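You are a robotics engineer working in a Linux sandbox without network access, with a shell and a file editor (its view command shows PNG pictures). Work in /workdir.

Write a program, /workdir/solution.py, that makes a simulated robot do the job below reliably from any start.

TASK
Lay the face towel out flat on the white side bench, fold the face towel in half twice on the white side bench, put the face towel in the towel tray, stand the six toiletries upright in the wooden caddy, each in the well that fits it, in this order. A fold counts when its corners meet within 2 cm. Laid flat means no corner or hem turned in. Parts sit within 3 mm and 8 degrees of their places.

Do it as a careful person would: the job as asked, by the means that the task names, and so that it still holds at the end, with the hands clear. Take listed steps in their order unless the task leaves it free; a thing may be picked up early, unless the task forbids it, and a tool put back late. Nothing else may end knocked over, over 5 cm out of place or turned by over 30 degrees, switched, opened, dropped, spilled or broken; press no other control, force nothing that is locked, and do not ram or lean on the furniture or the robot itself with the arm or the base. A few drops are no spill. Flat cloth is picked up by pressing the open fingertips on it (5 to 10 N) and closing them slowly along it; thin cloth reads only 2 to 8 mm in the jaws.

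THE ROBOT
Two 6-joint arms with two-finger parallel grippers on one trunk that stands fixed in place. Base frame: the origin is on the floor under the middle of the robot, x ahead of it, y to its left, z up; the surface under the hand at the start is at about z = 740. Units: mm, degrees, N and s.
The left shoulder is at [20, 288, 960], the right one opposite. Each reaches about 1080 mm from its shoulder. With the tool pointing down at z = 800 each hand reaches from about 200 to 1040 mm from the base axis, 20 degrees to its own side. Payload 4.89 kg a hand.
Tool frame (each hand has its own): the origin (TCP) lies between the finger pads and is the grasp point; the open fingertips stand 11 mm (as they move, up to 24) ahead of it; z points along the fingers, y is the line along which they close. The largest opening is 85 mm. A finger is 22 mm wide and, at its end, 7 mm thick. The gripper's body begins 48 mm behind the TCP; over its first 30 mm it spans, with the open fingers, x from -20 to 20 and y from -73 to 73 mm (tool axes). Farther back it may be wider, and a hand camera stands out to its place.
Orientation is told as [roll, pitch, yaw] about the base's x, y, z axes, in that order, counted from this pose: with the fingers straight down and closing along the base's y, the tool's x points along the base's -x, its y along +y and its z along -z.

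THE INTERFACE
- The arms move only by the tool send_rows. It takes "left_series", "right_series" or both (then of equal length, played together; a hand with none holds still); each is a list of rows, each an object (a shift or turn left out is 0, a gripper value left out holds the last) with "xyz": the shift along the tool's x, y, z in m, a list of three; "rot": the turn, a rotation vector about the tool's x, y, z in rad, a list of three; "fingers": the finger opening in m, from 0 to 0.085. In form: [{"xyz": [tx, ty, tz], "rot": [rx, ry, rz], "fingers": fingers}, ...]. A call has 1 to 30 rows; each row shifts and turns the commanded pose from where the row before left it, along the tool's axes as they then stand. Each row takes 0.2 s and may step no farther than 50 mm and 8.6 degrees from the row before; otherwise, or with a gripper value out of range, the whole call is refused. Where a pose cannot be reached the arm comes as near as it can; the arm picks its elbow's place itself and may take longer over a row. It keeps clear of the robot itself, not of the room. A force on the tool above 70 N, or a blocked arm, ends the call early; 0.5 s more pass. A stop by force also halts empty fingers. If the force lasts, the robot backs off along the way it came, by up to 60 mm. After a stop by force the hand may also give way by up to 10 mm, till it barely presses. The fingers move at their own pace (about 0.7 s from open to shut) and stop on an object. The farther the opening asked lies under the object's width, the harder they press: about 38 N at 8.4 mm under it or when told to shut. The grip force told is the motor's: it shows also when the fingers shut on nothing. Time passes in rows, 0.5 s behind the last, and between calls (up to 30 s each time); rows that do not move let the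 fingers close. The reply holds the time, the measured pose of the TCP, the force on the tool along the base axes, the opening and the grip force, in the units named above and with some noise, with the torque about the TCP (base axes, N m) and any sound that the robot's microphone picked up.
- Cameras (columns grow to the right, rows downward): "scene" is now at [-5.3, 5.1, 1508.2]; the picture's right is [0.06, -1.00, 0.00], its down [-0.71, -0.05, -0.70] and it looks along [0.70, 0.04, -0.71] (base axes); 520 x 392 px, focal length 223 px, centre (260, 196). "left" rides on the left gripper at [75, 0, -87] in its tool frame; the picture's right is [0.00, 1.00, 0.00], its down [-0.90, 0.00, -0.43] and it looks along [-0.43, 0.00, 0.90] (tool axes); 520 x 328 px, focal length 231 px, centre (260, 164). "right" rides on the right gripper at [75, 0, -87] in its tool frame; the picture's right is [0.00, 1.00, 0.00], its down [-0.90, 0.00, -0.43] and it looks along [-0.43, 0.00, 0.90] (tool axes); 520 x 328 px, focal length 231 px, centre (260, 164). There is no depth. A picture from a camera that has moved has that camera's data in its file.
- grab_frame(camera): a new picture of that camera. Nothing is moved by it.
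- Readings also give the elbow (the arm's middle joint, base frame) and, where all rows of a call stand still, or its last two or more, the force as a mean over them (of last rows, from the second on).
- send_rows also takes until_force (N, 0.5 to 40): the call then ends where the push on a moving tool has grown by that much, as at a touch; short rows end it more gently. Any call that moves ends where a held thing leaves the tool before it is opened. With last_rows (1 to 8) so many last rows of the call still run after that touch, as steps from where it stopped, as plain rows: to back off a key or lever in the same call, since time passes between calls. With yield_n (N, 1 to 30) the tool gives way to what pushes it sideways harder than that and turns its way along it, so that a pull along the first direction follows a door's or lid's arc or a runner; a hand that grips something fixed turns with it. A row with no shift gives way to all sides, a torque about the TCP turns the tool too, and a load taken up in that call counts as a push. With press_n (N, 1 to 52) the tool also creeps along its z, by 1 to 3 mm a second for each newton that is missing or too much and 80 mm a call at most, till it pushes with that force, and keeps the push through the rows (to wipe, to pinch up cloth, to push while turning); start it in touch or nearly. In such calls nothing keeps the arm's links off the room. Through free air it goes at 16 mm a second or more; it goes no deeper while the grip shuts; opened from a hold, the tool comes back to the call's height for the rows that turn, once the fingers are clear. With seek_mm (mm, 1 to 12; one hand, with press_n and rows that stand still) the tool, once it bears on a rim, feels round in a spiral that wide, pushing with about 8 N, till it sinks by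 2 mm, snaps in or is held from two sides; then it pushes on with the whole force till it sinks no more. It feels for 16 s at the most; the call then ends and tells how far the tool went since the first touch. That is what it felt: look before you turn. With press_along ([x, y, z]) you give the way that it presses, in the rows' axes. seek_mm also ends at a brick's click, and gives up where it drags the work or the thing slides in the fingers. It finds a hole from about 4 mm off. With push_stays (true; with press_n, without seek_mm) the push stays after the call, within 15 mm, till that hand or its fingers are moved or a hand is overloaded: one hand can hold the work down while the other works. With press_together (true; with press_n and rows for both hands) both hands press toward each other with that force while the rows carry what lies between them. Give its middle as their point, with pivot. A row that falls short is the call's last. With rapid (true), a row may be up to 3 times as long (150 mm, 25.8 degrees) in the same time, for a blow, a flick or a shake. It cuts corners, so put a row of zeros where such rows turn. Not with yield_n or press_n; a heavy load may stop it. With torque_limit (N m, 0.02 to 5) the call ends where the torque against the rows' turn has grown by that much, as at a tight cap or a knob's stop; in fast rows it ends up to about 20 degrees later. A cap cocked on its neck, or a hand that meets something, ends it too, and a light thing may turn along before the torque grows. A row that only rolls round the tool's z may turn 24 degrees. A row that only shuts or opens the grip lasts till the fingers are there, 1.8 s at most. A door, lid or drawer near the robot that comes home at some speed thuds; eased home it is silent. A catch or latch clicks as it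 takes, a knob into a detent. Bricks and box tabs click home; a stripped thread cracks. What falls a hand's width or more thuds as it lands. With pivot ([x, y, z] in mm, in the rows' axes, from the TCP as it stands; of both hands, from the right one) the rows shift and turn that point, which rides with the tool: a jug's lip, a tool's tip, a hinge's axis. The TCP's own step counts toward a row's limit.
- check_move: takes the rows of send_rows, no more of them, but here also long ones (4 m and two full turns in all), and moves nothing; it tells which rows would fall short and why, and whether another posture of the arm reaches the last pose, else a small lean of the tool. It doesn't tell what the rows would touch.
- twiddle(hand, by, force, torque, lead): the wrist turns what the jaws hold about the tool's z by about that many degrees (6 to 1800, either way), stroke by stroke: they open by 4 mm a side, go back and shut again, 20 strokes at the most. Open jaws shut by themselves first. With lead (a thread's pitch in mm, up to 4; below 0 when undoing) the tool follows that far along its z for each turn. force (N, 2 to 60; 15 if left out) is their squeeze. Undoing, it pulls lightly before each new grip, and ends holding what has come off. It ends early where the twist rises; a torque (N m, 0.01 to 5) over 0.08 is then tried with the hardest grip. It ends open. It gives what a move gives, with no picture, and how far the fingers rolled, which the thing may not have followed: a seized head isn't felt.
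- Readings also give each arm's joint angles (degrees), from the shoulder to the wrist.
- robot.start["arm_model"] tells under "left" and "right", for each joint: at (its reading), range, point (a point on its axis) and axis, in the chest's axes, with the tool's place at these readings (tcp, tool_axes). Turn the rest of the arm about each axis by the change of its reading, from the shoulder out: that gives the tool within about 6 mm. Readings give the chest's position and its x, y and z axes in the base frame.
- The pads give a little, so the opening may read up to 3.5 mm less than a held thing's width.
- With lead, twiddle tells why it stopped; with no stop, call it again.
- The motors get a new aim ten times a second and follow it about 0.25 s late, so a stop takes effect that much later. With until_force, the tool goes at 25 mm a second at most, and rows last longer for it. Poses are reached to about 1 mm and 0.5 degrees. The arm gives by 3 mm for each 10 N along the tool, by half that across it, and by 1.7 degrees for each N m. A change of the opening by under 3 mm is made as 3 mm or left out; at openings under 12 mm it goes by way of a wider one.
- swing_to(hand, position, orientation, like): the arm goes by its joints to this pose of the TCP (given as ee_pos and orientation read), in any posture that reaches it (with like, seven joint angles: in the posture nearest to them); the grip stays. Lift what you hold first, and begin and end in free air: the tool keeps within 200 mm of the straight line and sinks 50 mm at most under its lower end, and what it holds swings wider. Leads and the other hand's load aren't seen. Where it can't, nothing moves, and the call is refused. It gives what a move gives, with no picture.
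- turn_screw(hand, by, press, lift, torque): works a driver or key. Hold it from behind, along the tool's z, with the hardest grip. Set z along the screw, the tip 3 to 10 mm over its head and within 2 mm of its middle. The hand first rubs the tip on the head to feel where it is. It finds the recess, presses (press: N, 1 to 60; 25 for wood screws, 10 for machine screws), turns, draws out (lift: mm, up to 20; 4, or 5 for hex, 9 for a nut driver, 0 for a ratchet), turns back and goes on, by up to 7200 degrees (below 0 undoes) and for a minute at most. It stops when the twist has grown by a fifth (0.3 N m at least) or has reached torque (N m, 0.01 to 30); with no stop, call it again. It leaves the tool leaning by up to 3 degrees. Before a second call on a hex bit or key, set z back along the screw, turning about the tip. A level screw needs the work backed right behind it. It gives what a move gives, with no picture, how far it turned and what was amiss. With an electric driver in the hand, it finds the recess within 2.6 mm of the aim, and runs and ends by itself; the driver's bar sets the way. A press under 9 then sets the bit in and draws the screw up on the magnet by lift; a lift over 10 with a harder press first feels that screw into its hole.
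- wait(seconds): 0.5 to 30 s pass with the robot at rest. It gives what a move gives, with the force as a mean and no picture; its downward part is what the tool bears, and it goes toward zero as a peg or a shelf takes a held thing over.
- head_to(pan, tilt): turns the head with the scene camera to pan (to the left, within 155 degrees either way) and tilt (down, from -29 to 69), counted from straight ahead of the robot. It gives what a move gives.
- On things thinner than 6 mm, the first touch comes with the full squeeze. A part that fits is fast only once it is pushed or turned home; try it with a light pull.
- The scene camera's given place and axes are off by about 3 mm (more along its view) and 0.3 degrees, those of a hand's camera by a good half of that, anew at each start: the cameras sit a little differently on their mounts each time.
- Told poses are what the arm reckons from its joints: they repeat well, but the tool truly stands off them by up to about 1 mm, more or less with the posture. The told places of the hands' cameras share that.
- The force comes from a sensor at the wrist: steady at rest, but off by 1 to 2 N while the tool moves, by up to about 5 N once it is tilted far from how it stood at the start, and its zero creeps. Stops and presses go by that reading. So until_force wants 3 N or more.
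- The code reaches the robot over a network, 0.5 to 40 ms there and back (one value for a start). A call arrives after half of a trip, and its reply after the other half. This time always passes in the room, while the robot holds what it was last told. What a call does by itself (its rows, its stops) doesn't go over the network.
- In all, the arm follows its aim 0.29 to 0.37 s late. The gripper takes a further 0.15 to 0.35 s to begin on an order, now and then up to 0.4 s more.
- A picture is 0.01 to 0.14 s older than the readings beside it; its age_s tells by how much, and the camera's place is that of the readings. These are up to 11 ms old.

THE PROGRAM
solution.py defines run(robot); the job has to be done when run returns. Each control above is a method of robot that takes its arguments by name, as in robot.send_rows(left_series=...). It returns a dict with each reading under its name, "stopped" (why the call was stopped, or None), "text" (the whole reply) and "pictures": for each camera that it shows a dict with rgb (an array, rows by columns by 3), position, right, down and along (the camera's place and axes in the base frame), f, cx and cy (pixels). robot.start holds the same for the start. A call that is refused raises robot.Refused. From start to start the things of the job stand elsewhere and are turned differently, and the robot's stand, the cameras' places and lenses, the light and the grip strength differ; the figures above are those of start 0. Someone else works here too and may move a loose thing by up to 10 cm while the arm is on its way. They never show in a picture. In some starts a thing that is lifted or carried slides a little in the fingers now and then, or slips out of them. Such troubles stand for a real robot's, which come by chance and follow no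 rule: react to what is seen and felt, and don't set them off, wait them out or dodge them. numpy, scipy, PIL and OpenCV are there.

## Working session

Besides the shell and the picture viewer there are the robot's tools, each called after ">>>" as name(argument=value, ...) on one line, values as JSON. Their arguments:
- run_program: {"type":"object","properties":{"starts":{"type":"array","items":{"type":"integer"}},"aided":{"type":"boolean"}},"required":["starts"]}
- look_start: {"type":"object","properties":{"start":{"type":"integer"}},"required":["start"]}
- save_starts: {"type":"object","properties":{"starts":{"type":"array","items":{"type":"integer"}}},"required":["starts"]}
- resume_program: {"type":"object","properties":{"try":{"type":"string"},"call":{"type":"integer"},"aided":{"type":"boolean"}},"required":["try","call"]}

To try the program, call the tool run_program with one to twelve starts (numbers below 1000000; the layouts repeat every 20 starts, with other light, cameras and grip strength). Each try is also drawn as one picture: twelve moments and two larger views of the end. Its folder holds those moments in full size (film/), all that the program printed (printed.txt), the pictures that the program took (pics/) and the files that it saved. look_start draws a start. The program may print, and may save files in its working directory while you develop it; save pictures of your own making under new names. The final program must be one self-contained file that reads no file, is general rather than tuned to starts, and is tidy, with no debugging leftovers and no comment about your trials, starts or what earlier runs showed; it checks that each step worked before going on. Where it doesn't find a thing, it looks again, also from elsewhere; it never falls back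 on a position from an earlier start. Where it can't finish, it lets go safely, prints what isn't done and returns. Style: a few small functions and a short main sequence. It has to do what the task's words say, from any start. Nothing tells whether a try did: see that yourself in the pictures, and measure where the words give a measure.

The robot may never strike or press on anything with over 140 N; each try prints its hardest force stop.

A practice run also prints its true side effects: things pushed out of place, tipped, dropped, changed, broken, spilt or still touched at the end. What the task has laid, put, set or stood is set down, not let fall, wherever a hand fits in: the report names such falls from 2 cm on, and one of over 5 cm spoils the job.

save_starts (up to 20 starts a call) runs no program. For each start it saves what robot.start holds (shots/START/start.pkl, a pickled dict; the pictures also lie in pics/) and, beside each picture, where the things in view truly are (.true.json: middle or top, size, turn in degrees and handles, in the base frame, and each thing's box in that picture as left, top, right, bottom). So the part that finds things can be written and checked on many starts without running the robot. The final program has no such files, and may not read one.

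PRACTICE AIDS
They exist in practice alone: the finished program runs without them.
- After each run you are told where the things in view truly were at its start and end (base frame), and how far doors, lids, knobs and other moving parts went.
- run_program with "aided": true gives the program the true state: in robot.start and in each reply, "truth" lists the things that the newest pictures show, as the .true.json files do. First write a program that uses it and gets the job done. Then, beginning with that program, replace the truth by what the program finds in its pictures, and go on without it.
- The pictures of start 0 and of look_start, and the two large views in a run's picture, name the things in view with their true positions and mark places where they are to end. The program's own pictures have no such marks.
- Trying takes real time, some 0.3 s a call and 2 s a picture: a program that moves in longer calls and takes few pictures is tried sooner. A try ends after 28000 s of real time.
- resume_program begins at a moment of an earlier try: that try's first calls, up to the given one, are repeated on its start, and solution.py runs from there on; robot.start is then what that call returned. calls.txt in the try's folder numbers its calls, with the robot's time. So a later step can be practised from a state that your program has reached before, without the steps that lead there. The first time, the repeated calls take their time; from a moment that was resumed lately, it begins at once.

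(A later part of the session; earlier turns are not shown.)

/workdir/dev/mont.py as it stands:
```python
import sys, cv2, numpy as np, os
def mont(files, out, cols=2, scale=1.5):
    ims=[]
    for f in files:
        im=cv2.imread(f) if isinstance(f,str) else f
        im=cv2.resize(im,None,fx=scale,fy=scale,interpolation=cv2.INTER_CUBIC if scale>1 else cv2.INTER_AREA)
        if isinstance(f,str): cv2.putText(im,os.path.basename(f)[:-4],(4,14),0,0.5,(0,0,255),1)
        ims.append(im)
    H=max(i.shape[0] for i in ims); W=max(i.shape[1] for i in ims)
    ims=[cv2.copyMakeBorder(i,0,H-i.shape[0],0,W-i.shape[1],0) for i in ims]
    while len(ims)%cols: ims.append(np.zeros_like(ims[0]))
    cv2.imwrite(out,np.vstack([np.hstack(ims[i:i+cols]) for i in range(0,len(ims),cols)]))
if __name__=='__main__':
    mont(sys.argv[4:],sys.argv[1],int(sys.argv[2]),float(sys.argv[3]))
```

```bash
cd /workdir; ls; wc -l src/*; cat src/s0_head.py src/s1_robot.py
```

```text
__pycache__
dev
pics
runs
shots
solution.py
src
start0
v
   84 src/s0_head.py
  129 src/s1_robot.py
  177 src/s2_vision.py
  188 src/s3_things.py
  185 src/s6_toiletries.py
  763 total
"""Lays the face towel flat, folds it twice, puts it in the tray, then fills the caddy.

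Lengths are in mm, angles in degrees, places in the robot's base frame.
A pose is [x, y, z, roll, pitch, yaw].
"""
import copy
import functools
import itertools
from collections import namedtuple

import cv2
import numpy as np
from scipy.spatial.transform import Rotation

TOP = 740.0
HANDS = ('left', 'right')
SIDE = {'left': 1, 'right': -1}


class Stuck(Exception):
    """A step cannot be finished."""


# ---------------------------------------------------------------- geometry

def unit(v):
    return np.asarray(v, float) / np.linalg.norm(v)


def heading(v):
    return np.degrees(np.arctan2(v[1], v[0]))


def toward(angle):
    return np.array([np.cos(np.radians(angle)), np.sin(np.radians(angle))])


def wrap(angle, period=360):
    return (angle + period / 2) % period - period / 2


def gap(a, b):
    return np.linalg.norm(np.subtract(a[:2], b[:2]))


def turn(pose):
    return Rotation.from_euler('xyz', pose[3:], degrees=True).as_matrix()


def tool_axes(pose):
    return turn(pose) * [-1, 1, -1]


def placed(points, pose):
    return np.asarray(points) @ turn(pose).T + pose[:3]


def upright(xy, z=TOP, yaw=0.0, pitch=0.0):
    return np.array([xy[0], xy[1], z, 0.0, pitch, yaw])


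def shifted(pose, by=(0, 0), up=0.0):
    return pose + [by[0], by[1], up, 0, 0, 0]


def ring(radius, z, n=32):
    a = np.linspace(0, 2 * np.pi, n, endpoint=False)
    return np.c_[radius * np.cos(a), radius * np.sin(a), np.full(n, float(z))]


def oblong(length, width, z, corner=0.2):
    points = ring(corner, z, 16) @ turn(upright((0, 0), yaw=11.25)).T
    return points + np.sign(points) * [length / 2 - corner, width / 2 - corner, 0]


def lathe(*profile):
    return np.vstack([ring(radius, z) for radius, z in profile])


def block(length, width, height, corner=0.2, bevel=0.0):
    return np.vstack([oblong(length - 2 * inset, width - 2 * inset, z, corner - inset)
                      for inset, z in ((bevel, 0), (0, bevel), (0, height - bevel), (bevel, height))])


# ---------------------------------------------------------------- the robot

def tip_lead(width):
    """How far the fingertips stand ahead of the TCP at this opening."""
    return np.sqrt(57.15 ** 2 - (width / 2 - 5) ** 2) - 32.6


def finger_sections(width):
    """A finger and its links in tool axes, as rows of (z, half width in x, inner y, outer y)."""
    tip, pad = tip_lead(width), width / 2
    return np.array([(tip, 11, pad, pad + 7), (tip - 20, 11, pad, pad + 11),
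                     (tip - 38, 14, pad, pad + 20), (tip - 52, 20, pad - 6, pad + 31),
                     (-48, 20, 0, max(60, pad + 31)), (-90, 30, 0, max(64, pad + 28))])


def section_points(sections, side):
    return np.array([(x, side * y, z) for z, half, inner, outer in sections
                     for x in (-half, 0, half) for y in (inner, (inner + outer) / 2, outer)])


def hand_points(width):
    """Points all over the gripper, its camera and the wrist, in tool axes."""
    sections = finger_sections(width)
    steps = np.linspace(0, len(sections) - 1, 16)
    fine = np.stack([np.interp(steps, range(len(sections)), c) for c in sections.T], 1)
    wrist = [ring(r, z, 12) for r, z in ((40, -80), (42, -130), (50, -200), (60, -290))]
    camera = [ring(r, z, 10) + [75, 0, 0] for r, z in ((15, -62), (28, -78), (28, -110))]
    return np.vstack([section_points(fine, 1), section_points(fine, -1), *wrist, *camera])


def reach_left(hand, pose):
    """How much farther the arm could stretch at this pose; below 0 it is out of reach."""
    along = tool_axes(pose)[:, 2]
    wrist = pose[:3] - 241.8 * along - [60, 420 * SIDE[hand], 960]
    swing = heading(wrist) + SIDE[hand] * np.degrees(np.arcsin(134 / max(gap(wrist, (0, 0)), 135)))
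    if abs(swing - pose[5]) > 165:
        return -100.0
    joint = wrist + 100 * unit(np.cross([*toward(swing + 90), 0], along))
    return 810 - np.hypot(joint[:2] @ toward(swing), joint[2])


def leaned(pose, way, angle):
    """The pose with the tool's body leaning by this angle toward a level direction."""
    lean = Rotation.from_rotvec(np.radians(angle) * unit([-way[1], way[0], 0]))
    angles = (lean * Rotation.from_matrix(turn(pose))).as_euler('xyz', degrees=True)
    return np.r_[pose[:3], angles[:2], pose[5] + wrap(angles[2] - pose[5])]


def within_reach(hand, pose, spare=5):
    """The pose, leaning toward the arm's shoulder as far as is needed to reach it."""
    home = np.array([60, 420 * SIDE[hand]]) - pose[:2]
    options = (leaned(pose, home, angle) for angle in range(0, 41, 2))
    return next((p for p in options if reach_left(hand, p) >= spare), leaned(pose, home, 40))


def rows_between(a, b, count):
    poses = np.linspace(a, b, count + 1)
    rows = []
    for p, q in zip(poses, poses[1:]):
        back = tool_axes(p).T
        rows.append({'xyz': (back @ (q[:3] - p[:3]) / 1000).tolist(),
                     'rot': Rotation.from_matrix(back @ tool_axes(q)).as_rotvec().tolist()})
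    return rows


class Rig:
    """The robot with its newest readings and what is known of the bench."""

    def __init__(self, robot):
        self.robot = robot
        self.now = robot.start
        self.bench = None
        self.things = {}
        self.lens_offset = {}

    def pose(self, hand):
        pose = np.r_[self.now[hand + '_ee_pos'], self.now[hand + '_orientation']].astype(float)
        joints = self.now[hand + '_joint angles']
        pose[5] = joints[0] - joints[6] + wrap(pose[5] - joints[0] + joints[6])
        return pose

    def width(self, hand):
        return self.now[hand + '_gripper_width']

    def force(self, hand):
        return np.array(self.now[hand + '_force'], float)

    def send(self, series, **options):
        """Plays rows for one or both hands; tells why the robot stopped, if it did."""
        for first in range(0, len(next(iter(series.values()))), 30):
            self.now = self.robot.send_rows(
                **{hand + '_series': rows[first:first + 30] for hand, rows in series.items()}, **options)
            if self.now['stopped']:
                break
        return self.now['stopped']

    def move(self, ways, step=45, width=None, **options):
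        """Takes each hand through its list of poses; tells whether they all arrived."""
        paths = {hand: [self.pose(hand), *way] for hand, way in ways.items()}
        legs = np.array([np.diff(path, axis=0) for path in paths.values()])
        need = np.maximum(np.linalg.norm(legs[..., :3], axis=2) / step,
                          (np.linalg.norm(legs[..., 3:5], axis=2) + abs(legs[..., 5])) / 8.4)
        counts = np.maximum(np.ceil(need.max(0)), 1).astype(int)
        series = {hand: [row for a, b, n in zip(path, path[1:], counts) for row in rows_between(a, b, n)]
                  for hand, path in paths.items()}
        if width is not None:
            for rows in series.values():
                rows[0]['fingers'] = min(width, 85) / 1000
        stopped = self.send(series, **options)
        trace('move', stopped, {h: p[-1] for h, p in paths.items()}, {h: self.pose(h)[:3] - p[-1][:3] for h, p in paths.items()})  #dbg
        return not stopped and all(np.linalg.norm(self.pose(hand)[:3] - path[-1][:3]) < 8
                                   for hand, path in paths.items())

    def grip(self, hands, width):
        self.send({hand: [{'fingers': min(width, 85) / 1000}] for hand in hands})

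    def rest(self):
        self.now = self.robot.wait(seconds=0.5)

    def look(self, camera):
        picture = self.robot.grab_frame(camera=camera)['pictures'][camera]
        offset = tool_axes(self.pose(camera)) @ self.lens_offset[camera] if camera in self.lens_offset else None
        view = View(picture, self.bench, offset)
        for hand in HANDS:
            view.hide_hand(self.pose(hand), self.width(hand))
        keep(self, camera, picture, offset)  #dbg
        return view
```

```bash
cd /workdir; cat src/s2_vision.py src/s3_things.py
```

```text
# ---------------------------------------------------------------- seeing

# Hue, its tolerance and least saturation, measured against the white of the bench.
COLOURS = {'teal': (178, 15, .2), 'pink': (20, 13, .2), 'lilac': (66, 20, .1), 'blue': (140, 18, .07),
           'mint': (214, 19, .07), 'yellow': (-74, 9, .12), 'wood': (-55, 10, .16),
           'tan': (-42, 12, .1), 'amber': (-21, 18, .07), 'gold': (-62, 20, .12)}
BENCH = (485, 990)


class View:
    """One picture, balanced on the bench's white, with its camera."""

    def __init__(self, picture, bench, offset=None):
        self.calibrated = offset is not None
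        self.eye = np.asarray(picture['position'], float) + (offset if self.calibrated else 0)
        self.axes = np.array([picture['right'], picture['down'], picture['along']], float)
        self.focal = picture['f']
        self.middle = np.array([picture['cx'], picture['cy']]) - 0.5
        light = np.log(cv2.GaussianBlur(np.asarray(picture['rgb'], np.float32), (0, 0), 0.7) + 4)
        red, green, blue = light.transpose(2, 0, 1)
        self.tone = np.dstack([red - green, blue - green, light.mean(2)])
        self.hidden = np.zeros(red.shape, np.uint8)
        self.on_bench = self.bench_mask(bench)
        pale = (np.hypot(red - green, blue - green) < 0.25) & (self.tone[..., 2] > 4.4)
        sample = self.tone[pale & self.on_bench] if (pale & self.on_bench).sum() > 500 else self.tone[pale]
        self.tone -= np.median(sample, 0)
        self.hue = np.degrees(np.arctan2(self.tone[..., 1], self.tone[..., 0]))
        self.saturation = np.hypot(self.tone[..., 0], self.tone[..., 1])

    def pixels(self, points):
        seen = (np.asarray(points, float) - self.eye) @ self.axes.T
        return self.focal * seen[..., :2] / np.maximum(seen[..., 2:], 5) + self.middle

    def ground(self, pixels, z=TOP):
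        """Where the rays through these pixels meet the level plane at z."""
        rays = (np.asarray(pixels) - self.middle) / self.focal @ self.axes[:2] + self.axes[2]
        return self.eye[:2] + rays[..., :2] * (z - self.eye[2]) / np.minimum(rays[..., 2:], -1e-3)

    def bench_mask(self, bench, z=TOP):
        if bench is None:
            return np.ones(self.hidden.shape, bool)
        grid = np.moveaxis(np.indices(self.hidden.shape)[::-1], 0, 2)
        local = (self.ground(grid, z) - bench[:2]) @ turn(bench)[:2, :2]
        return (abs(local) < np.divide(BENCH, 2)).all(2)

    def paint(self, image, points, value=1, margin=0):
        """Fills the outline of a convex body in an image."""
        hull = cv2.convexHull(np.clip(self.pixels(points) + margin, -3000, 3000).astype(np.float32))
        return cv2.fillConvexPoly(image, np.round(hull * 16).astype(np.int32), value, shift=4)

    def hide_hand(self, pose, width):
        sections = finger_sections(width) + [1.5, 1.5, -1.5, 1.5]
        for side, k in itertools.product((1, -1), range(len(sections) - 1)):
            points = section_points(sections[k:k + 2], side) @ tool_axes(pose).T + pose[:3]
            if ((points - self.eye) @ self.axes[2]).min() > 5:
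                self.paint(self.hidden, points)

    def without(self, bodies):
        """The same picture with these convex bodies counted as hidden."""
        view = copy.copy(self)
        view.hidden = self.hidden.copy()
        for points in bodies:
            view.paint(view.hidden, points + 0.08 * (points - points.mean(0)))
        return view

    @functools.lru_cache(40)
    def mask(self, colour):
        level = self.tone[..., 2]
        if colour == 'black':
            found = (level < -0.7) & (self.saturation < 0.2)
        elif colour == 'white':
            found = (level > -0.7) & (self.saturation < 0.08)
        else:
            hue, tolerance, least = COLOURS[colour]
            found = (abs(wrap(self.hue - hue)) < tolerance) & (self.saturation > least)
        return found & (self.hidden == 0)


def sample(image, pixels, outside=0):
    pixels = np.asarray(pixels, np.float32)
    return cv2.remap(np.asarray(image, np.float32), pixels[..., 0], pixels[..., 1], cv2.INTER_LINEAR,
                     borderMode=cv2.BORDER_CONSTANT, borderValue=(outside,) * 4)


def near_first(view, parts, pose):
    return sorted(parts, key=lambda part: (part[0] is not None,
                                           np.linalg.norm(placed(part[1].mean(0), pose) - view.eye)))


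def edges(view, parts, pose, covered):
    """Model points on the visible outlines of convex parts, and the outlines' normals in the picture."""
    covered = covered.copy()
    points, normals = [], []
    for colour, shape in near_first(view, parts, pose):
        pixels = view.pixels(placed(shape, pose))
        loop = cv2.convexHull(pixels.astype(np.float32), returnPoints=False)[:, 0]
        loop = np.r_[loop, loop[0]]
        sides = np.diff(pixels[loop], axis=0)
        run = np.r_[0, np.cumsum(np.linalg.norm(sides, axis=1))]
        at = np.arange(1, run[-1], max(2, run[-1] / 300))
        spots = np.stack([np.interp(at, run, c) for c in shape[loop].T], 1)
        sides = sides[np.searchsorted(run, at) - 1]
        seen = sample(covered, view.pixels(placed(spots, pose))[None], 1)[0] == 0
        points.append(spots[seen])
        normals.append((sides[:, ::-1] * [1, -1] / np.linalg.norm(sides, axis=1, keepdims=True))[seen])
        if colour:
            view.paint(covered, placed(shape, pose))
    return np.vstack(points), np.vstack(normals)


def edge_offsets(view, pixels, normals, span):
    """How far along each normal the picture's edge lies, in pixels, and how clear it is (0 to 1)."""
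    steps = np.arange(-span - 1.5, span + 1.6, 0.5)
    line = sample(view.tone, pixels[:, None] + normals[:, None] * steps[:, None], np.nan) * [2.5, 2.5, 1]
    slope = np.nan_to_num(np.linalg.norm(line[:, 2:] - line[:, :-2], axis=2))
    before, here, after = slope[:, :-2], slope[:, 1:-1], slope[:, 2:]
    peaks = (here >= before) & (here > after)
    best = np.argmax(peaks * here * np.exp(-0.5 * (steps[2:-2] / span) ** 2), 1)
    before, here, after, found = (a[np.arange(len(best)), best] for a in (before, here, after, peaks))
    fine = 0.25 * (after - before) / np.maximum(2 * here - before - after, 1e-6)
    return (steps[2:-2][best] + fine) * found, np.clip(here / 0.1 - 0.2, 0, 1) * found


def fit(views, parts, pose, free=(0, 1, 5), spans=(4, 3, 2, 2)):
    """Draws the model's outlines onto the pictures' edges; gives its pose and the share that agrees."""
    pose, free, agreed = np.array(pose, float), list(free), 0.0
    for span in spans:
        slopes, misses, weights = [], [], []
        for view in views:
            points, normals = edges(view, parts, pose, view.hidden)
            if len(points) < 10:
                continue
            pixels = view.pixels(placed(points, pose))
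            miss, weight = edge_offsets(view, pixels, normals, span)
            slopes.append(np.stack([((view.pixels(placed(points, pose + 0.1 * np.eye(6)[k])) - pixels)
                                     * normals).sum(1) / 0.1 for k in free], 1))
            misses.append(miss)
            weights.append(weight)
        if not slopes:
            return pose, 0.0
        slope, miss, clear = np.vstack(slopes), np.concatenate(misses), np.concatenate(weights)
        change = np.zeros(len(free))
        for scale in (span, span / 2, span / 4, span / 4):
            weight = clear / (1 + ((miss - slope @ change) / scale) ** 2)
            change = np.linalg.solve(slope.T * weight @ slope + 0.05 * np.eye(len(free)), slope.T @ (weight * miss))
        pose[free] += change
        agreed = np.mean((abs(miss - slope @ change) < 0.7) & (clear > 0.1))
    return pose, agreed


def match(view, parts, pose, span):
    """Slides the model's colours over the picture; gives the best place and its score (1 at best)."""
    margin = 150
    canvas = np.pad(np.zeros_like(view.hidden), margin)
    parts = [part for part in near_first(view, parts, pose)[::-1] if part[0]]
    for k, (_, shape) in enumerate(parts):
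        view.paint(canvas, placed(shape, pose), k + 1, margin)
    rim = (cv2.dilate(canvas, np.ones((7, 7))) > 0) & (canvas == 0)
    x, y, w, h = cv2.boundingRect(rim.astype(np.uint8))
    if min(w, h) < 8:
        return pose, 0.0
    drawn, rim = canvas[y:y + h, x:x + w], rim[y:y + h, x:x + w]

    def slide(mask, stencil):
        field = np.pad(mask, span + margin)[y:y + h + 2 * span, x:x + w + 2 * span]
        return cv2.matchTemplate(field.astype(np.float32), stencil.astype(np.float32), cv2.TM_CCORR)

    weights = [(0.3 if colour == 'white' else 1) * (drawn == k + 1) for k, (colour, _) in enumerate(parts)]
    score = sum(slide(view.mask(colour), weight - 0.7 * rim * (colour != 'white'))
                for (colour, _), weight in zip(parts, weights))
    score /= np.maximum(slide(view.hidden == 0, sum(weights)), max(0.6 * sum(weights).sum(), 20))
    _, best, _, where = cv2.minMaxLoc(score)
    middle = placed(parts[0][1].mean(0), pose)
    moved = view.ground(view.pixels(middle) + where - span, middle[2])
    return shifted(pose, moved - middle[:2]), best


# ---------------------------------------------------------------- the rigid things

# size: length, width, height; symmetry: the turn after which it looks the same (0: round);
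# parts: convex bodies with their colours; well: its place in the caddy.
Model = namedtuple('Model', 'size symmetry parts well', defaults=[None])

TOILETRIES = {
    'mask jar': Model((48, 48, 36), 0, [('mint', lathe((22, 0), (24, 2), (24, 26))),
                                        ('white', lathe((24, 26), (24, 36)))], (-62, -27)),
    'face soap': Model((50, 22, 38), 180, [('lilac', block(49.8, 21.8, 38, 2, 1))], (6, -27)),
    'balm stick': Model((29, 29, 54), 0, [('yellow', lathe((12.5, 0), (14.5, 2), (14.5, 35.5))),
                                          ('white', lathe((14.5, 35.5), (14.5, 54)))], (72, -27)),
    'face oil': Model((28, 28, 75), 90, [('amber', block(26.8, 26.8, 46, 2, 1.2)),
                                         ('gold', lathe((8.1, 46), (8.1, 57.5))),
                                         ('black', lathe((6, 57.5), (6, 68.5), (3, 75))),
                                         (None, oblong(26, 26, 45.6, 2))], (-2, 31)),
    'mask brush': Model((22, 22, 78), 0, [('black', lathe((8.5, 0), (10.5, 2), (10.4, 44))),
                                          ('gold', lathe((10.6, 44), (10.6, 54.5))),
                                          ('tan', lathe((10.5, 54.5), (12, 62), (12.3, 70), (10.8, 75), (4, 78)))],
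                        (66, 31)),
    'toner bottle': Model((36, 36, 84), 0, [('blue', lathe((16.5, 0), (18, 1.5), (18, 58.5), (11, 66))),
                                            ('white', lathe((11, 67.5), (11, 84)))], (-68, 31)),
}
WELL_RIMS = {name: (None, (oblong(*np.add(m.size[:2], 1.9), 22) if m.symmetry else ring(m.size[0] / 2 + 1, 22))
                    + [*m.well, 0]) for name, m in TOILETRIES.items()}
MODELS = {**TOILETRIES,
          'caddy': Model((200, 118, 22), 360, [('wood', block(200, 118, 22)), *WELL_RIMS.values()]),
          'tray': Model((225, 225, 22), 90, [('pink', np.vstack([oblong(218, 218, 0, 18), oblong(224, 224, 8, 21),
                                                                 oblong(224, 224, 22, 21)]))])}


def body(name, pose):
    return placed(np.vstack([shape for _, shape in MODELS[name].parts]), pose)


def shown(view, name, pose):
    """The share of a thing's outlines that is neither hidden nor outside the picture."""
    points = np.vstack([shape[np.linspace(0, len(shape) - 1, 16).astype(int)] for _, shape in MODELS[name].parts])
    return 1 - sample(view.hidden, view.pixels(placed(points, pose))[None], 1).mean()


def on_bench(bench, xy, margin=0):
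    return (abs((xy[:2] - bench[:2]) @ turn(bench)[:2, :2]) < np.divide(BENCH, 2) + margin).all()


def settle(view, name, pose, spans=(4, 3, 2, 2)):
    """Fits a standing thing near this pose; gives the pose and how well it explains the picture."""
    model = MODELS[name]
    free = [0, 1] + [5] * bool(model.symmetry) + [2] * (name not in TOILETRIES and not view.calibrated)
    fitted, agreed = fit([view], model.parts, pose, free, spans)
    if abs(fitted[2] - pose[2]) > 10 or (name == 'caddy' and agreed < 0.68):
        return pose, 0.0
    score = agreed * match(view, model.parts, fitted, 1)[1]
    return upright(view.ground(view.pixels(fitted[:3]), pose[2]), pose[2], fitted[5]), score


def candidates(view, name):
    """Rough standing poses of a thing, one for each patch of its colours on the bench."""
    model = MODELS[name]
    for colour, shape in model.parts:
        if colour in (None, 'white', 'gold'):
            continue
        found = (view.mask(colour) & view.on_bench).astype(np.uint8)
        count, _, stats, middles = cv2.connectedComponentsWithStats(found)
        for k in np.argsort(-stats[1:, 4])[:4] + 1:
            xy = view.ground(middles[k], TOP + shape[:, 2].mean())
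            area = stats[k, 4] * (np.linalg.norm(view.eye - [*xy, TOP]) / view.focal) ** 2
            if 0.1 < area / (model.size[0] * model.size[1]) < 8:
                span = int(max(stats[k, 2:4]) / 3) + 4
                options = [match(view, model.parts, upright(xy, yaw=yaw), span)
                           for yaw in range(0, min(model.symmetry, 180) or 1, 10)]
                pose, score = max(options, key=lambda option: option[1])
                if score > 0.3:
                    yield from (pose + [0, 0, 0, 0, 0, yaw] for yaw in range(0, model.symmetry or 1, 180))


def find(views, name, bench, known=None):
    """The pose of a standing thing in these pictures, or None."""
    options = [] if known is None else [(*settle(view, name, known), view) for view in views]
    if max((option[1] for option in options), default=0) < 0.45:
        spans = (4, 3, 2, 2) if name in TOILETRIES else (14, 10, 7, 4, 3, 2, 2)
        options += [(*settle(view, name, pose, spans), view) for view in views for pose in candidates(view, name)]
    options = [(score - gap(pose, view.eye) / 1000, pose) for pose, score, view in options
               if score > 0.33 and on_bench(bench, pose) and shown(view, name, pose) > 0.4 + 0.4 * (name != 'caddy')]
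    trace('find', name, max(options, key=lambda option: option[0], default=(0, None)))  #dbg
    return max(options, key=lambda option: option[0], default=(0, None))[1]


def find_bench(views, near):
    """Looks for the bench's front and side edges around a place that is on it."""
    xs, ys = near[0] + np.arange(-500, 400, 4.0), near[1] + np.arange(-800, 800, 4.0)
    grid = np.stack(np.meshgrid(xs, ys, [TOP], indexing='ij'), -1)[:, :, 0]
    shade = sum(sample(view.mask('white') - 0.5 * (view.hidden == 0), view.pixels(grid)) for view in views)
    depth, length = BENCH[0] // 4, BENCH[1] // 4
    stencil = np.pad(np.pad(np.zeros((depth - 26, length - 12)), 6, constant_values=1), 6, constant_values=-1)[:-12]
    where = cv2.minMaxLoc(cv2.matchTemplate(shade, stencil.astype(np.float32), cv2.TM_CCORR))[3]
    rough = upright((xs[where[1] + 6] + BENCH[0] / 2 - 2, ys[where[0] + 6] + BENCH[1] / 2 - 2))
    return fit(views, [(None, oblong(*BENCH, 0))], rough)[0]


def update(rig, views, names):
    """Renews the places of things from pictures, and forgets those that are no longer there."""
    for name in names:
        known = rig.things.get(name)
        pose = find(views, name, rig.bench, known)
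        if pose is not None:
            rig.things[name] = pose
        elif known is not None and any(shown(view, name, known) > 0.97 for view in views):
            del rig.things[name]


def lookout(rig, hand, along, across):
    """A high pose from which the hand's camera looks down on a part of the bench."""
    return within_reach(hand, upright(placed([along - 70, across, 0], rig.bench), 1080, 0, 10))


def survey(rig, names):
    """Looks over the bench, from ever new places until all these things are known."""
    spots = [((0, 160), (0, -300)), ((60, 330), (60, -160)), ((-70, 100), (-70, -430)), ((110, 230), (110, -360))]
    for left, right in spots:
        rig.move({'left': [lookout(rig, 'left', *left)], 'right': [lookout(rig, 'right', *right)]}, width=85)
        update(rig, [rig.look(hand) for hand in HANDS], names)
        if all(name in rig.things for name in names):
            return True
    return False


def locate_bench(rig):
    """Finds the towel with the head's camera, then the bench around it with the hands' cameras."""
    for pan in (None, 0, 20, -20):
        if pan is not None:
            rig.move({hand: [upright((450, 450 * SIDE[hand]), 1100)] for hand in HANDS})
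            rig.now = rig.robot.head_to(pan=pan, tilt=45)
        view = rig.look('scene')
        rows, columns = np.nonzero(cv2.erode(view.mask('teal').astype(np.uint8), np.ones((3, 3))))
        if len(rows) > 100:
            near = view.ground([np.median(columns), np.median(rows)], TOP + 20)
            rig.bench = upright(near + [50, 0])
            rig.move({'left': [lookout(rig, 'left', 0, 160)], 'right': [lookout(rig, 'right', 0, -300)]}, width=85)
            rig.bench = find_bench([rig.look(hand) for hand in HANDS], near)
            trace('bench', rig.bench)  #dbg
            return
    raise Stuck('the towel is nowhere to be seen')


# ---------------------------------------------------------------- keeping clear

def clearance(rig, points, leave_out=()):
    """The least distance from these points to the things, the wall and the basket beside the bench."""
    local = (points - rig.bench[:3]) @ turn(rig.bench)
    gaps = [BENCH[0] / 2 - local[:, 0], np.maximum(local[:, 1] + BENCH[1] / 2 + 20, local[:, 2] - 135)]
    for name, pose in rig.things.items():
        if name not in leave_out:
            model = MODELS[name]
            local = (points - pose[:3]) @ turn(pose)
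            aside = ((abs(local[:, :2]) - np.divide(model.size[:2], 2)).max(1) if model.symmetry
                     else np.hypot(local[:, 0], local[:, 1]) - model.size[0] / 2 - 2)
            above = local[:, 2] - model.size[2]
            gaps.append(np.maximum(aside, above if name in TOILETRIES else 3 * above))
    return min(g.min() for g in gaps)


def ease(rig, hand, pose, points, leave_out=()):
    """How much room there is at a pose, both to obstacles and to the end of the arm's reach."""
    return min(clearance(rig, points @ tool_axes(pose).T + pose[:3], leave_out), reach_left(hand, pose) + 5)


def travel(rig, hand, goal, width=None, load=None):
    """Takes a hand up, across and down to a goal, by the lowest route that keeps clear of everything."""
    start, best = rig.pose(hand), (-np.inf, None)
    points = hand_points(max(rig.width(hand), width or 0))
    points = points if load is None else np.vstack([points, load])
    for pull, level in itertools.product((0, 60, 130, 200), (0, 820, 845, 870, 895, 930)):
        ends = [shifted(p, up=max(level - p[2], 0)) for p in (start, goal)]
        inner = [shifted(p, pull * unit([60, 420 * SIDE[hand]] - p[:2])) for p in ends]
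        way = [ends[0], *inner, ends[1]] if pull else ends
        steps = [p for a, b in zip(way, way[1:])
                 for p in np.linspace(a, b, int(max(gap(a, b) / 12, abs(a[5] - b[5]) / 10)) + 2)]
        room = min(ease(rig, hand, p, points) for p in steps)
        if room > best[0] + 1:
            best = room, way
        if room >= 8:
            break
    way = [p for p, before in zip([*best[1], goal], [start, *best[1]]) if abs(p - before).max() > 0.5] or [goal]
    trace('travel', best[0], len(way))  #dbg
    return rig.move({hand: way}, width=width)
```

```bash
cd /workdir; cat src/s6_toiletries.py; cat dev/build.sh dev/dbg.py dev/m_toil.py dev/lib.py; ls dev runs
```

```text
# ---------------------------------------------------------------- the toiletries

WELL_FLOOR = 9.0
RIM = TOP + 22

# How a thing is held: the width between the pads, the tool's pitch, and its yaw against the thing's.
Hold = namedtuple('Hold', 'width pitch twist')


def seat(rig, name):
    """The pose of a toiletry standing in its well."""
    caddy = rig.things['caddy']
    return upright(placed([*TOILETRIES[name].well, 0], caddy), TOP + WELL_FLOOR, caddy[5])


def grasp_pose(name, stand, width, pitch, yaw):
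    """The tool's pose that holds a standing thing with the fingertips just above the depth of a well."""
    lean = np.radians(pitch)
    height = (28 if name == 'toner bottle' else 19) + 9 * np.cos(lean) + 11 * abs(np.sin(lean))
    pose = upright(stand, stand[2] + height, yaw, pitch)
    pose[:3] -= tool_axes(pose)[:, 2] * (tip_lead(width) - 9)
    return pose


def best_grasp(rig, name, stand, width, pitch, room):
    """The yaw with the most room to hold a thing standing here, as (room, pose)."""
    model = TOILETRIES[name]
    if model.symmetry:
        first = stand[5] + 90 * (width != model.size[1])
        yaws = wrap(first + np.arange(0, 360, model.symmetry))
    else:
        yaws = np.arange(-150, 151, 15)
    points = hand_points(width + room)
    poses = [grasp_pose(name, stand, width, pitch, yaw) for yaw in yaws]
    rooms = [min(ease(rig, 'right', p, points, [name]), reach_left('right', shifted(p, up=70)) + 5, 9)
             - abs(p[5]) / 100 for p in poses]
    return max(rooms), poses[int(np.argmax(rooms))]


def plan(rig, name):
    """The way to take a toiletry and to put it in its well, as (room, width, pick pose)."""
    options = []
    for width, pitch in itertools.product(set(TOILETRIES[name].size[:2]), (0, -8, 8, -16, 16, -24, 24, -32, 32)):
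        room, pick = best_grasp(rig, name, rig.things[name], width, pitch, 14)
        room = min(room, best_grasp(rig, name, seat(rig, name), width, pitch, 8)[0])
        options.append((room - abs(pitch) / 8 - (width > TOILETRIES[name].size[1]), width, pick))
    return max(options, key=lambda option: option[0])


def calibrate(rig):
    """Finds where the right hand's camera really sits, by looking at the caddy from three sides."""
    caddy, slopes, places = rig.things['caddy'], [], []
    local = (caddy[:3] - rig.bench[:3]) @ turn(rig.bench)
    over = placed([min(local[0], BENCH[0] / 2 - 110), local[1], 0], rig.bench)
    rig.lens_offset.pop('right', None)
    for yaw in (-75, 0, 75):
        travel(rig, 'right', within_reach('right', upright(over, 900, yaw), 15), 85)
        rig.rest()
        view = rig.look('right')
        update(rig, [view], ['caddy'])
        if 'caddy' not in rig.things:
            return False
        pose, agreed = fit([view], MODELS['caddy'].parts, rig.things['caddy'], (0, 1, 2, 5))
        slopes.append(np.c_[-tool_axes(rig.pose('right')), np.eye(3)[:, :2]])
        places.append(pose[:3] - [0, 0, TOP])
    slopes, places = np.vstack(slopes), np.concatenate(places)
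    answer = np.linalg.lstsq(slopes, places, rcond=None)[0]
    trace('calibrate', answer, slopes @ answer - places)  #dbg
    if abs(slopes @ answer - places).max() > 1.5:
        return False
    rig.lens_offset['right'] = answer[:3]
    rig.things['caddy'][:2] = answer[3:]
    return True


def look_round(rig, seated, held=None, load=()):
    """Renews the caddy and the loose toiletries from where the right hand is."""
    rig.rest()
    view = rig.look('right')
    update(rig, [view.without(load)], [name for name in TOILETRIES if name not in seated and name != held])
    bodies = [body(name, rig.things[name]) for name in TOILETRIES if name in rig.things]
    update(rig, [view.without([*load, *bodies])], ['caddy'])
    if 'caddy' in rig.things:
        rig.things.update({name: seat(rig, name) for name in seated})
    return view


def pick_up(rig, name, seated):
    """Grips a toiletry; gives its width in the jaws, or None if that did not work."""
    for _ in range(3):
        room, width, pick = plan(rig, name)
        stand = rig.things[name]
        hover = shifted(pick, up=TOILETRIES[name].size[2])
        trace('plan', name, room, width, pick)  #dbg
        if not travel(rig, 'right', hover, width + 14):
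            return None
        look_round(rig, seated)
        if name not in rig.things or 'caddy' not in rig.things:
            return None
        seen = rig.things[name]
        twist = wrap(seen[5] - stand[5], TOILETRIES[name].symmetry) if TOILETRIES[name].symmetry else 0
        pick = grasp_pose(name, seen, width, pick[4], pick[5] + twist)
        if gap(seen, stand) < 10 and ease(rig, 'right', pick, hand_points(width + 14), [name]) > min(room - 3, 3):
            break
    else:
        return None
    if rig.move({'right': [shifted(pick, up=hover[2] - pick[2]), shifted(pick, up=12), pick]}, step=20):
        rig.grip(['right'], 0)
        trace('gripped', name, rig.width('right'))  #dbg
        if abs(rig.width('right') - width + 1) < 4:
            return width
    rig.grip(['right'], width + 14)
    rig.move({'right': [hover]})
    return None


def turned_parts(name, angle):
    return [(colour, shape @ turn(upright((0, 0), yaw=angle)).T) for colour, shape in TOILETRIES[name].parts]


def lower_into_well(rig, goal):
    """Lowers the held thing by feel; tells whether it went down to the well's floor."""
    for aside in ((0, 0), (1, 0), (-1, 0), (0, 1), (0, -1)):
        aim = shifted(goal, 1.3 * turn(goal)[:2, :2] @ aside)
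        for _ in range(2):
            rig.move({'right': [shifted(aim, up=17)]}, step=5)
            if gap(rig.pose('right'), aim) < 0.35:
                break
        rig.move({'right': [shifted(aim, up=-1.5)]}, step=2.5, until_force=4)
        if rig.pose('right')[2] < goal[2] + 5:
            return True
    return False


def put_in_well(rig, name, width, seated):
    tool = rig.pose('right')
    stand = rig.things.pop(name)
    parts = turned_parts(name, 90 * (width != TOILETRIES[name].size[1]))
    rig.rest()
    view = rig.look('right')
    stand, agreed = fit([view], parts, upright(stand, stand[2], tool[5]), (0, 1))
    held = (stand[:3] - tool[:3]) @ tool_axes(tool)
    free, agreed2 = fit([view], parts, stand, (0, 1, 2, 4))  #dbg
    trace('held', name, held, agreed, 'free', (free[:3] - tool[:3]) @ tool_axes(tool), free[4], agreed2)  #dbg
    load = (body(name, stand) - tool[:3]) @ tool_axes(tool)
    room, goal = best_grasp(rig, name, seat(rig, name), width, tool[4], 8)
    rig.move({'right': [shifted(tool, up=30)]}, step=15)
    travel(rig, 'right', shifted(goal, up=27), load=load)
    tool = rig.pose('right')
    view = look_round(rig, seated, name, [load @ tool_axes(tool).T + tool[:3]])
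    tool = rig.pose('right')
    guess = upright(tool[:3] + tool_axes(tool) @ held, (tool[:3] + tool_axes(tool) @ held)[2], tool[5])
    two, agreed = fit([view], parts, guess, (0, 1))  #dbg
    free, agreed2 = fit([view], parts, guess, (0, 1, 2, 4))  #dbg
    trace('hover', (two[:3] - tool[:3]) @ tool_axes(tool), agreed, 'free', (free[:3] - tool[:3]) @ tool_axes(tool), free[4], agreed2, 'room', room)  #dbg
    target = seat(rig, name)
    if TOILETRIES[name].symmetry:
        goal[5] += wrap(target[5] - goal[5], 90)
    goal[:3] = target[:3] - tool_axes(goal) @ held
    done = lower_into_well(rig, goal)
    trace('inserted', name, done, rig.pose('right')[:3] - goal[:3], rig.force('right'))  #dbg
    rig.grip(['right'], width + 8)
    rig.move({'right': [shifted(rig.pose('right'), up=TOILETRIES[name].size[2])]}, step=25)
    return done


def fill_caddy(rig):
    seated = []
    for _ in range(3):
        if ('caddy' in rig.things or survey(rig, ['caddy'])) and calibrate(rig):
            break
    for _ in range(10):
        left = [name for name in TOILETRIES if name not in seated]
        if not left:
            return
        if not all(name in rig.things for name in ['caddy', *left]):
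            survey(rig, ['caddy', *left])
        left = [name for name in left if name in rig.things]
        name = max(left, key=lambda name: min(plan(rig, name)[0], 4) - 0.01 * TOILETRIES[name].size[2])
        width = pick_up(rig, name, seated)
        if width and put_in_well(rig, name, width, seated):
            seated.append(name)
            rig.things[name] = seat(rig, name)


#!/bin/bash
# build.sh [main.py]   : development build with tracing;  build.sh final : stripped build
cd /workdir
if [ "$1" = final ]; then cat src/s[0-9]*.py | grep -v '#dbg$' > solution.py
else cat src/s[0-9]*.py dev/dbg.py ${1:+dev/$1} > solution.py; fi
python3 -m py_compile solution.py && wc -l solution.py
import pickle, time, os
_T0 = time.time(); _LOG = open('log.txt', 'w'); _N = [0]; _RIG = [None]
def _fmt(a):
    if isinstance(a, dict): return ' '.join(k[0] + _fmt(v) for k, v in a.items())
    if isinstance(a, (np.ndarray, list, tuple)): return '[' + ','.join(_fmt(x) for x in a) + ']'
    if isinstance(a, (float, np.floating)): return ('%.2f' if abs(a) < 1 else '%.1f' if abs(a) < 100 else '%.0f') % a
    return str(a)
def trace(*a):
    r = _RIG[0]; print('%d/%d' % (r.now['clock'] if r else 0, time.time() - _T0), *[_fmt(x) for x in a], file=_LOG, flush=True)
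def keep(rig, cam, pic, offset):
    _RIG[0] = rig
    pickle.dump({'pic': pic, 'offset': offset, 'bench': rig.bench, 'things': rig.things, 'truth': getattr(rig, 'truth', None), 'last': {k: v for k, v in rig.now.items() if k not in ('pictures', 'arm_model')}}, open('look_%03d_%s.pkl' % (_N[0], cam), 'wb'))
    trace('look', _N[0], cam); _N[0] += 1
def run(robot):
    rig = Rig(robot)
    locate_bench(rig)
    survey(rig, list(MODELS))
    rig.move({'left': [upright((500, 480), 1080)]})
    fill_caddy(rig)
import glob, pickle, sys, time
def trace(*a): pass
for f in sorted(glob.glob('/workdir/src/s[0-9]*.py')): exec(compile(open(f).read(), f, 'exec'))
from layouts import layout, ITEMS as NAMES
from mont import mont
np.set_printoptions(precision=1, suppress=True, linewidth=200)
def load(f): return pickle.load(open(f, 'rb'))
def view_of(d, bench=None):
    v = View(d['pic'], bench); v.rgb = d['pic']['rgb']; l = d['last']
    for h in HANDS: v.hide_hand(np.r_[l[h + '_ee_pos'], l[h + '_orientation']], l[h + '_gripper_width'])
    return v
def overlay(v, parts, pose, half=45, k=3, text=''):
    c = np.round(v.pixels(placed(np.vstack([p[1] for p in parts]).mean(0), pose))).astype(int)
    M = np.array([[k, 0, -k * (c[0] - half)], [0, k, -k * (c[1] - half)]], float)
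    im = cv2.warpAffine(v.rgb[..., ::-1], M, (2 * half * k, 2 * half * k), flags=cv2.INTER_CUBIC)
    P, N = edges(v, parts, pose, v.hidden)
    for u in v.pixels(placed(P, pose)):
        q = np.round(M @ [*u, 1]).astype(int)
        if 0 <= q[0] < im.shape[1] and 0 <= q[1] < im.shape[0]: im[q[1], q[0]] = (0, 0, 255)
    cv2.putText(im, text, (2, 12), 0, .42, (255, 0, 0)); return im
def look(run, n):
    d = load(glob.glob(f'/workdir/runs/{run}/look_{n:03d}*')[0]); v = view_of(d, d['bench']); v.calibrated = d['offset'] is not None; v.eye = v.eye + (d['offset'] if v.calibrated else 0); v.d = d
    v.tool = {h: np.r_[d['last'][h + '_ee_pos'], d['last'][h + '_orientation']] for h in HANDS}; return v
def draw(v, items, k=2):
    im = cv2.resize(v.rgb[..., ::-1], None, fx=k, fy=k, interpolation=cv2.INTER_CUBIC)
    for parts, pose in items:
        P, N = edges(v, parts, pose, v.hidden)
        for u in v.pixels(placed(P, pose)): cv2.circle(im, tuple(np.round((u + .5) * k - .5).astype(int).tolist()), 0, (0, 0, 255), -1)
    return im
dev:
base0.py
build.sh
c1.py
c2.py
c3.py
c4.py
c5.py
c6.py
c7.py
dbg.py
e1.py
e2.py
e3.py
e4.py
e5.py
e6.py
e7.py
e8.py
e9.py
geo.py
h.py
layouts.py
lib.py
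m_toil.py
mont.py
p1.py
show.sh
z1.py
z2.py
z3.py
z4.py

runs:
002_start0
003_start3
004_start3
005_start3
006_start3
007_start3
008_start3
009_start3
010_start3
011_start0
011_start10
011_start3
011_start8
012_start20
012_start23
012_start28
012_start30
013_start41
013_start42
013_start44
013_start45
013_start48
013_start49
013_start50
013_start57
```

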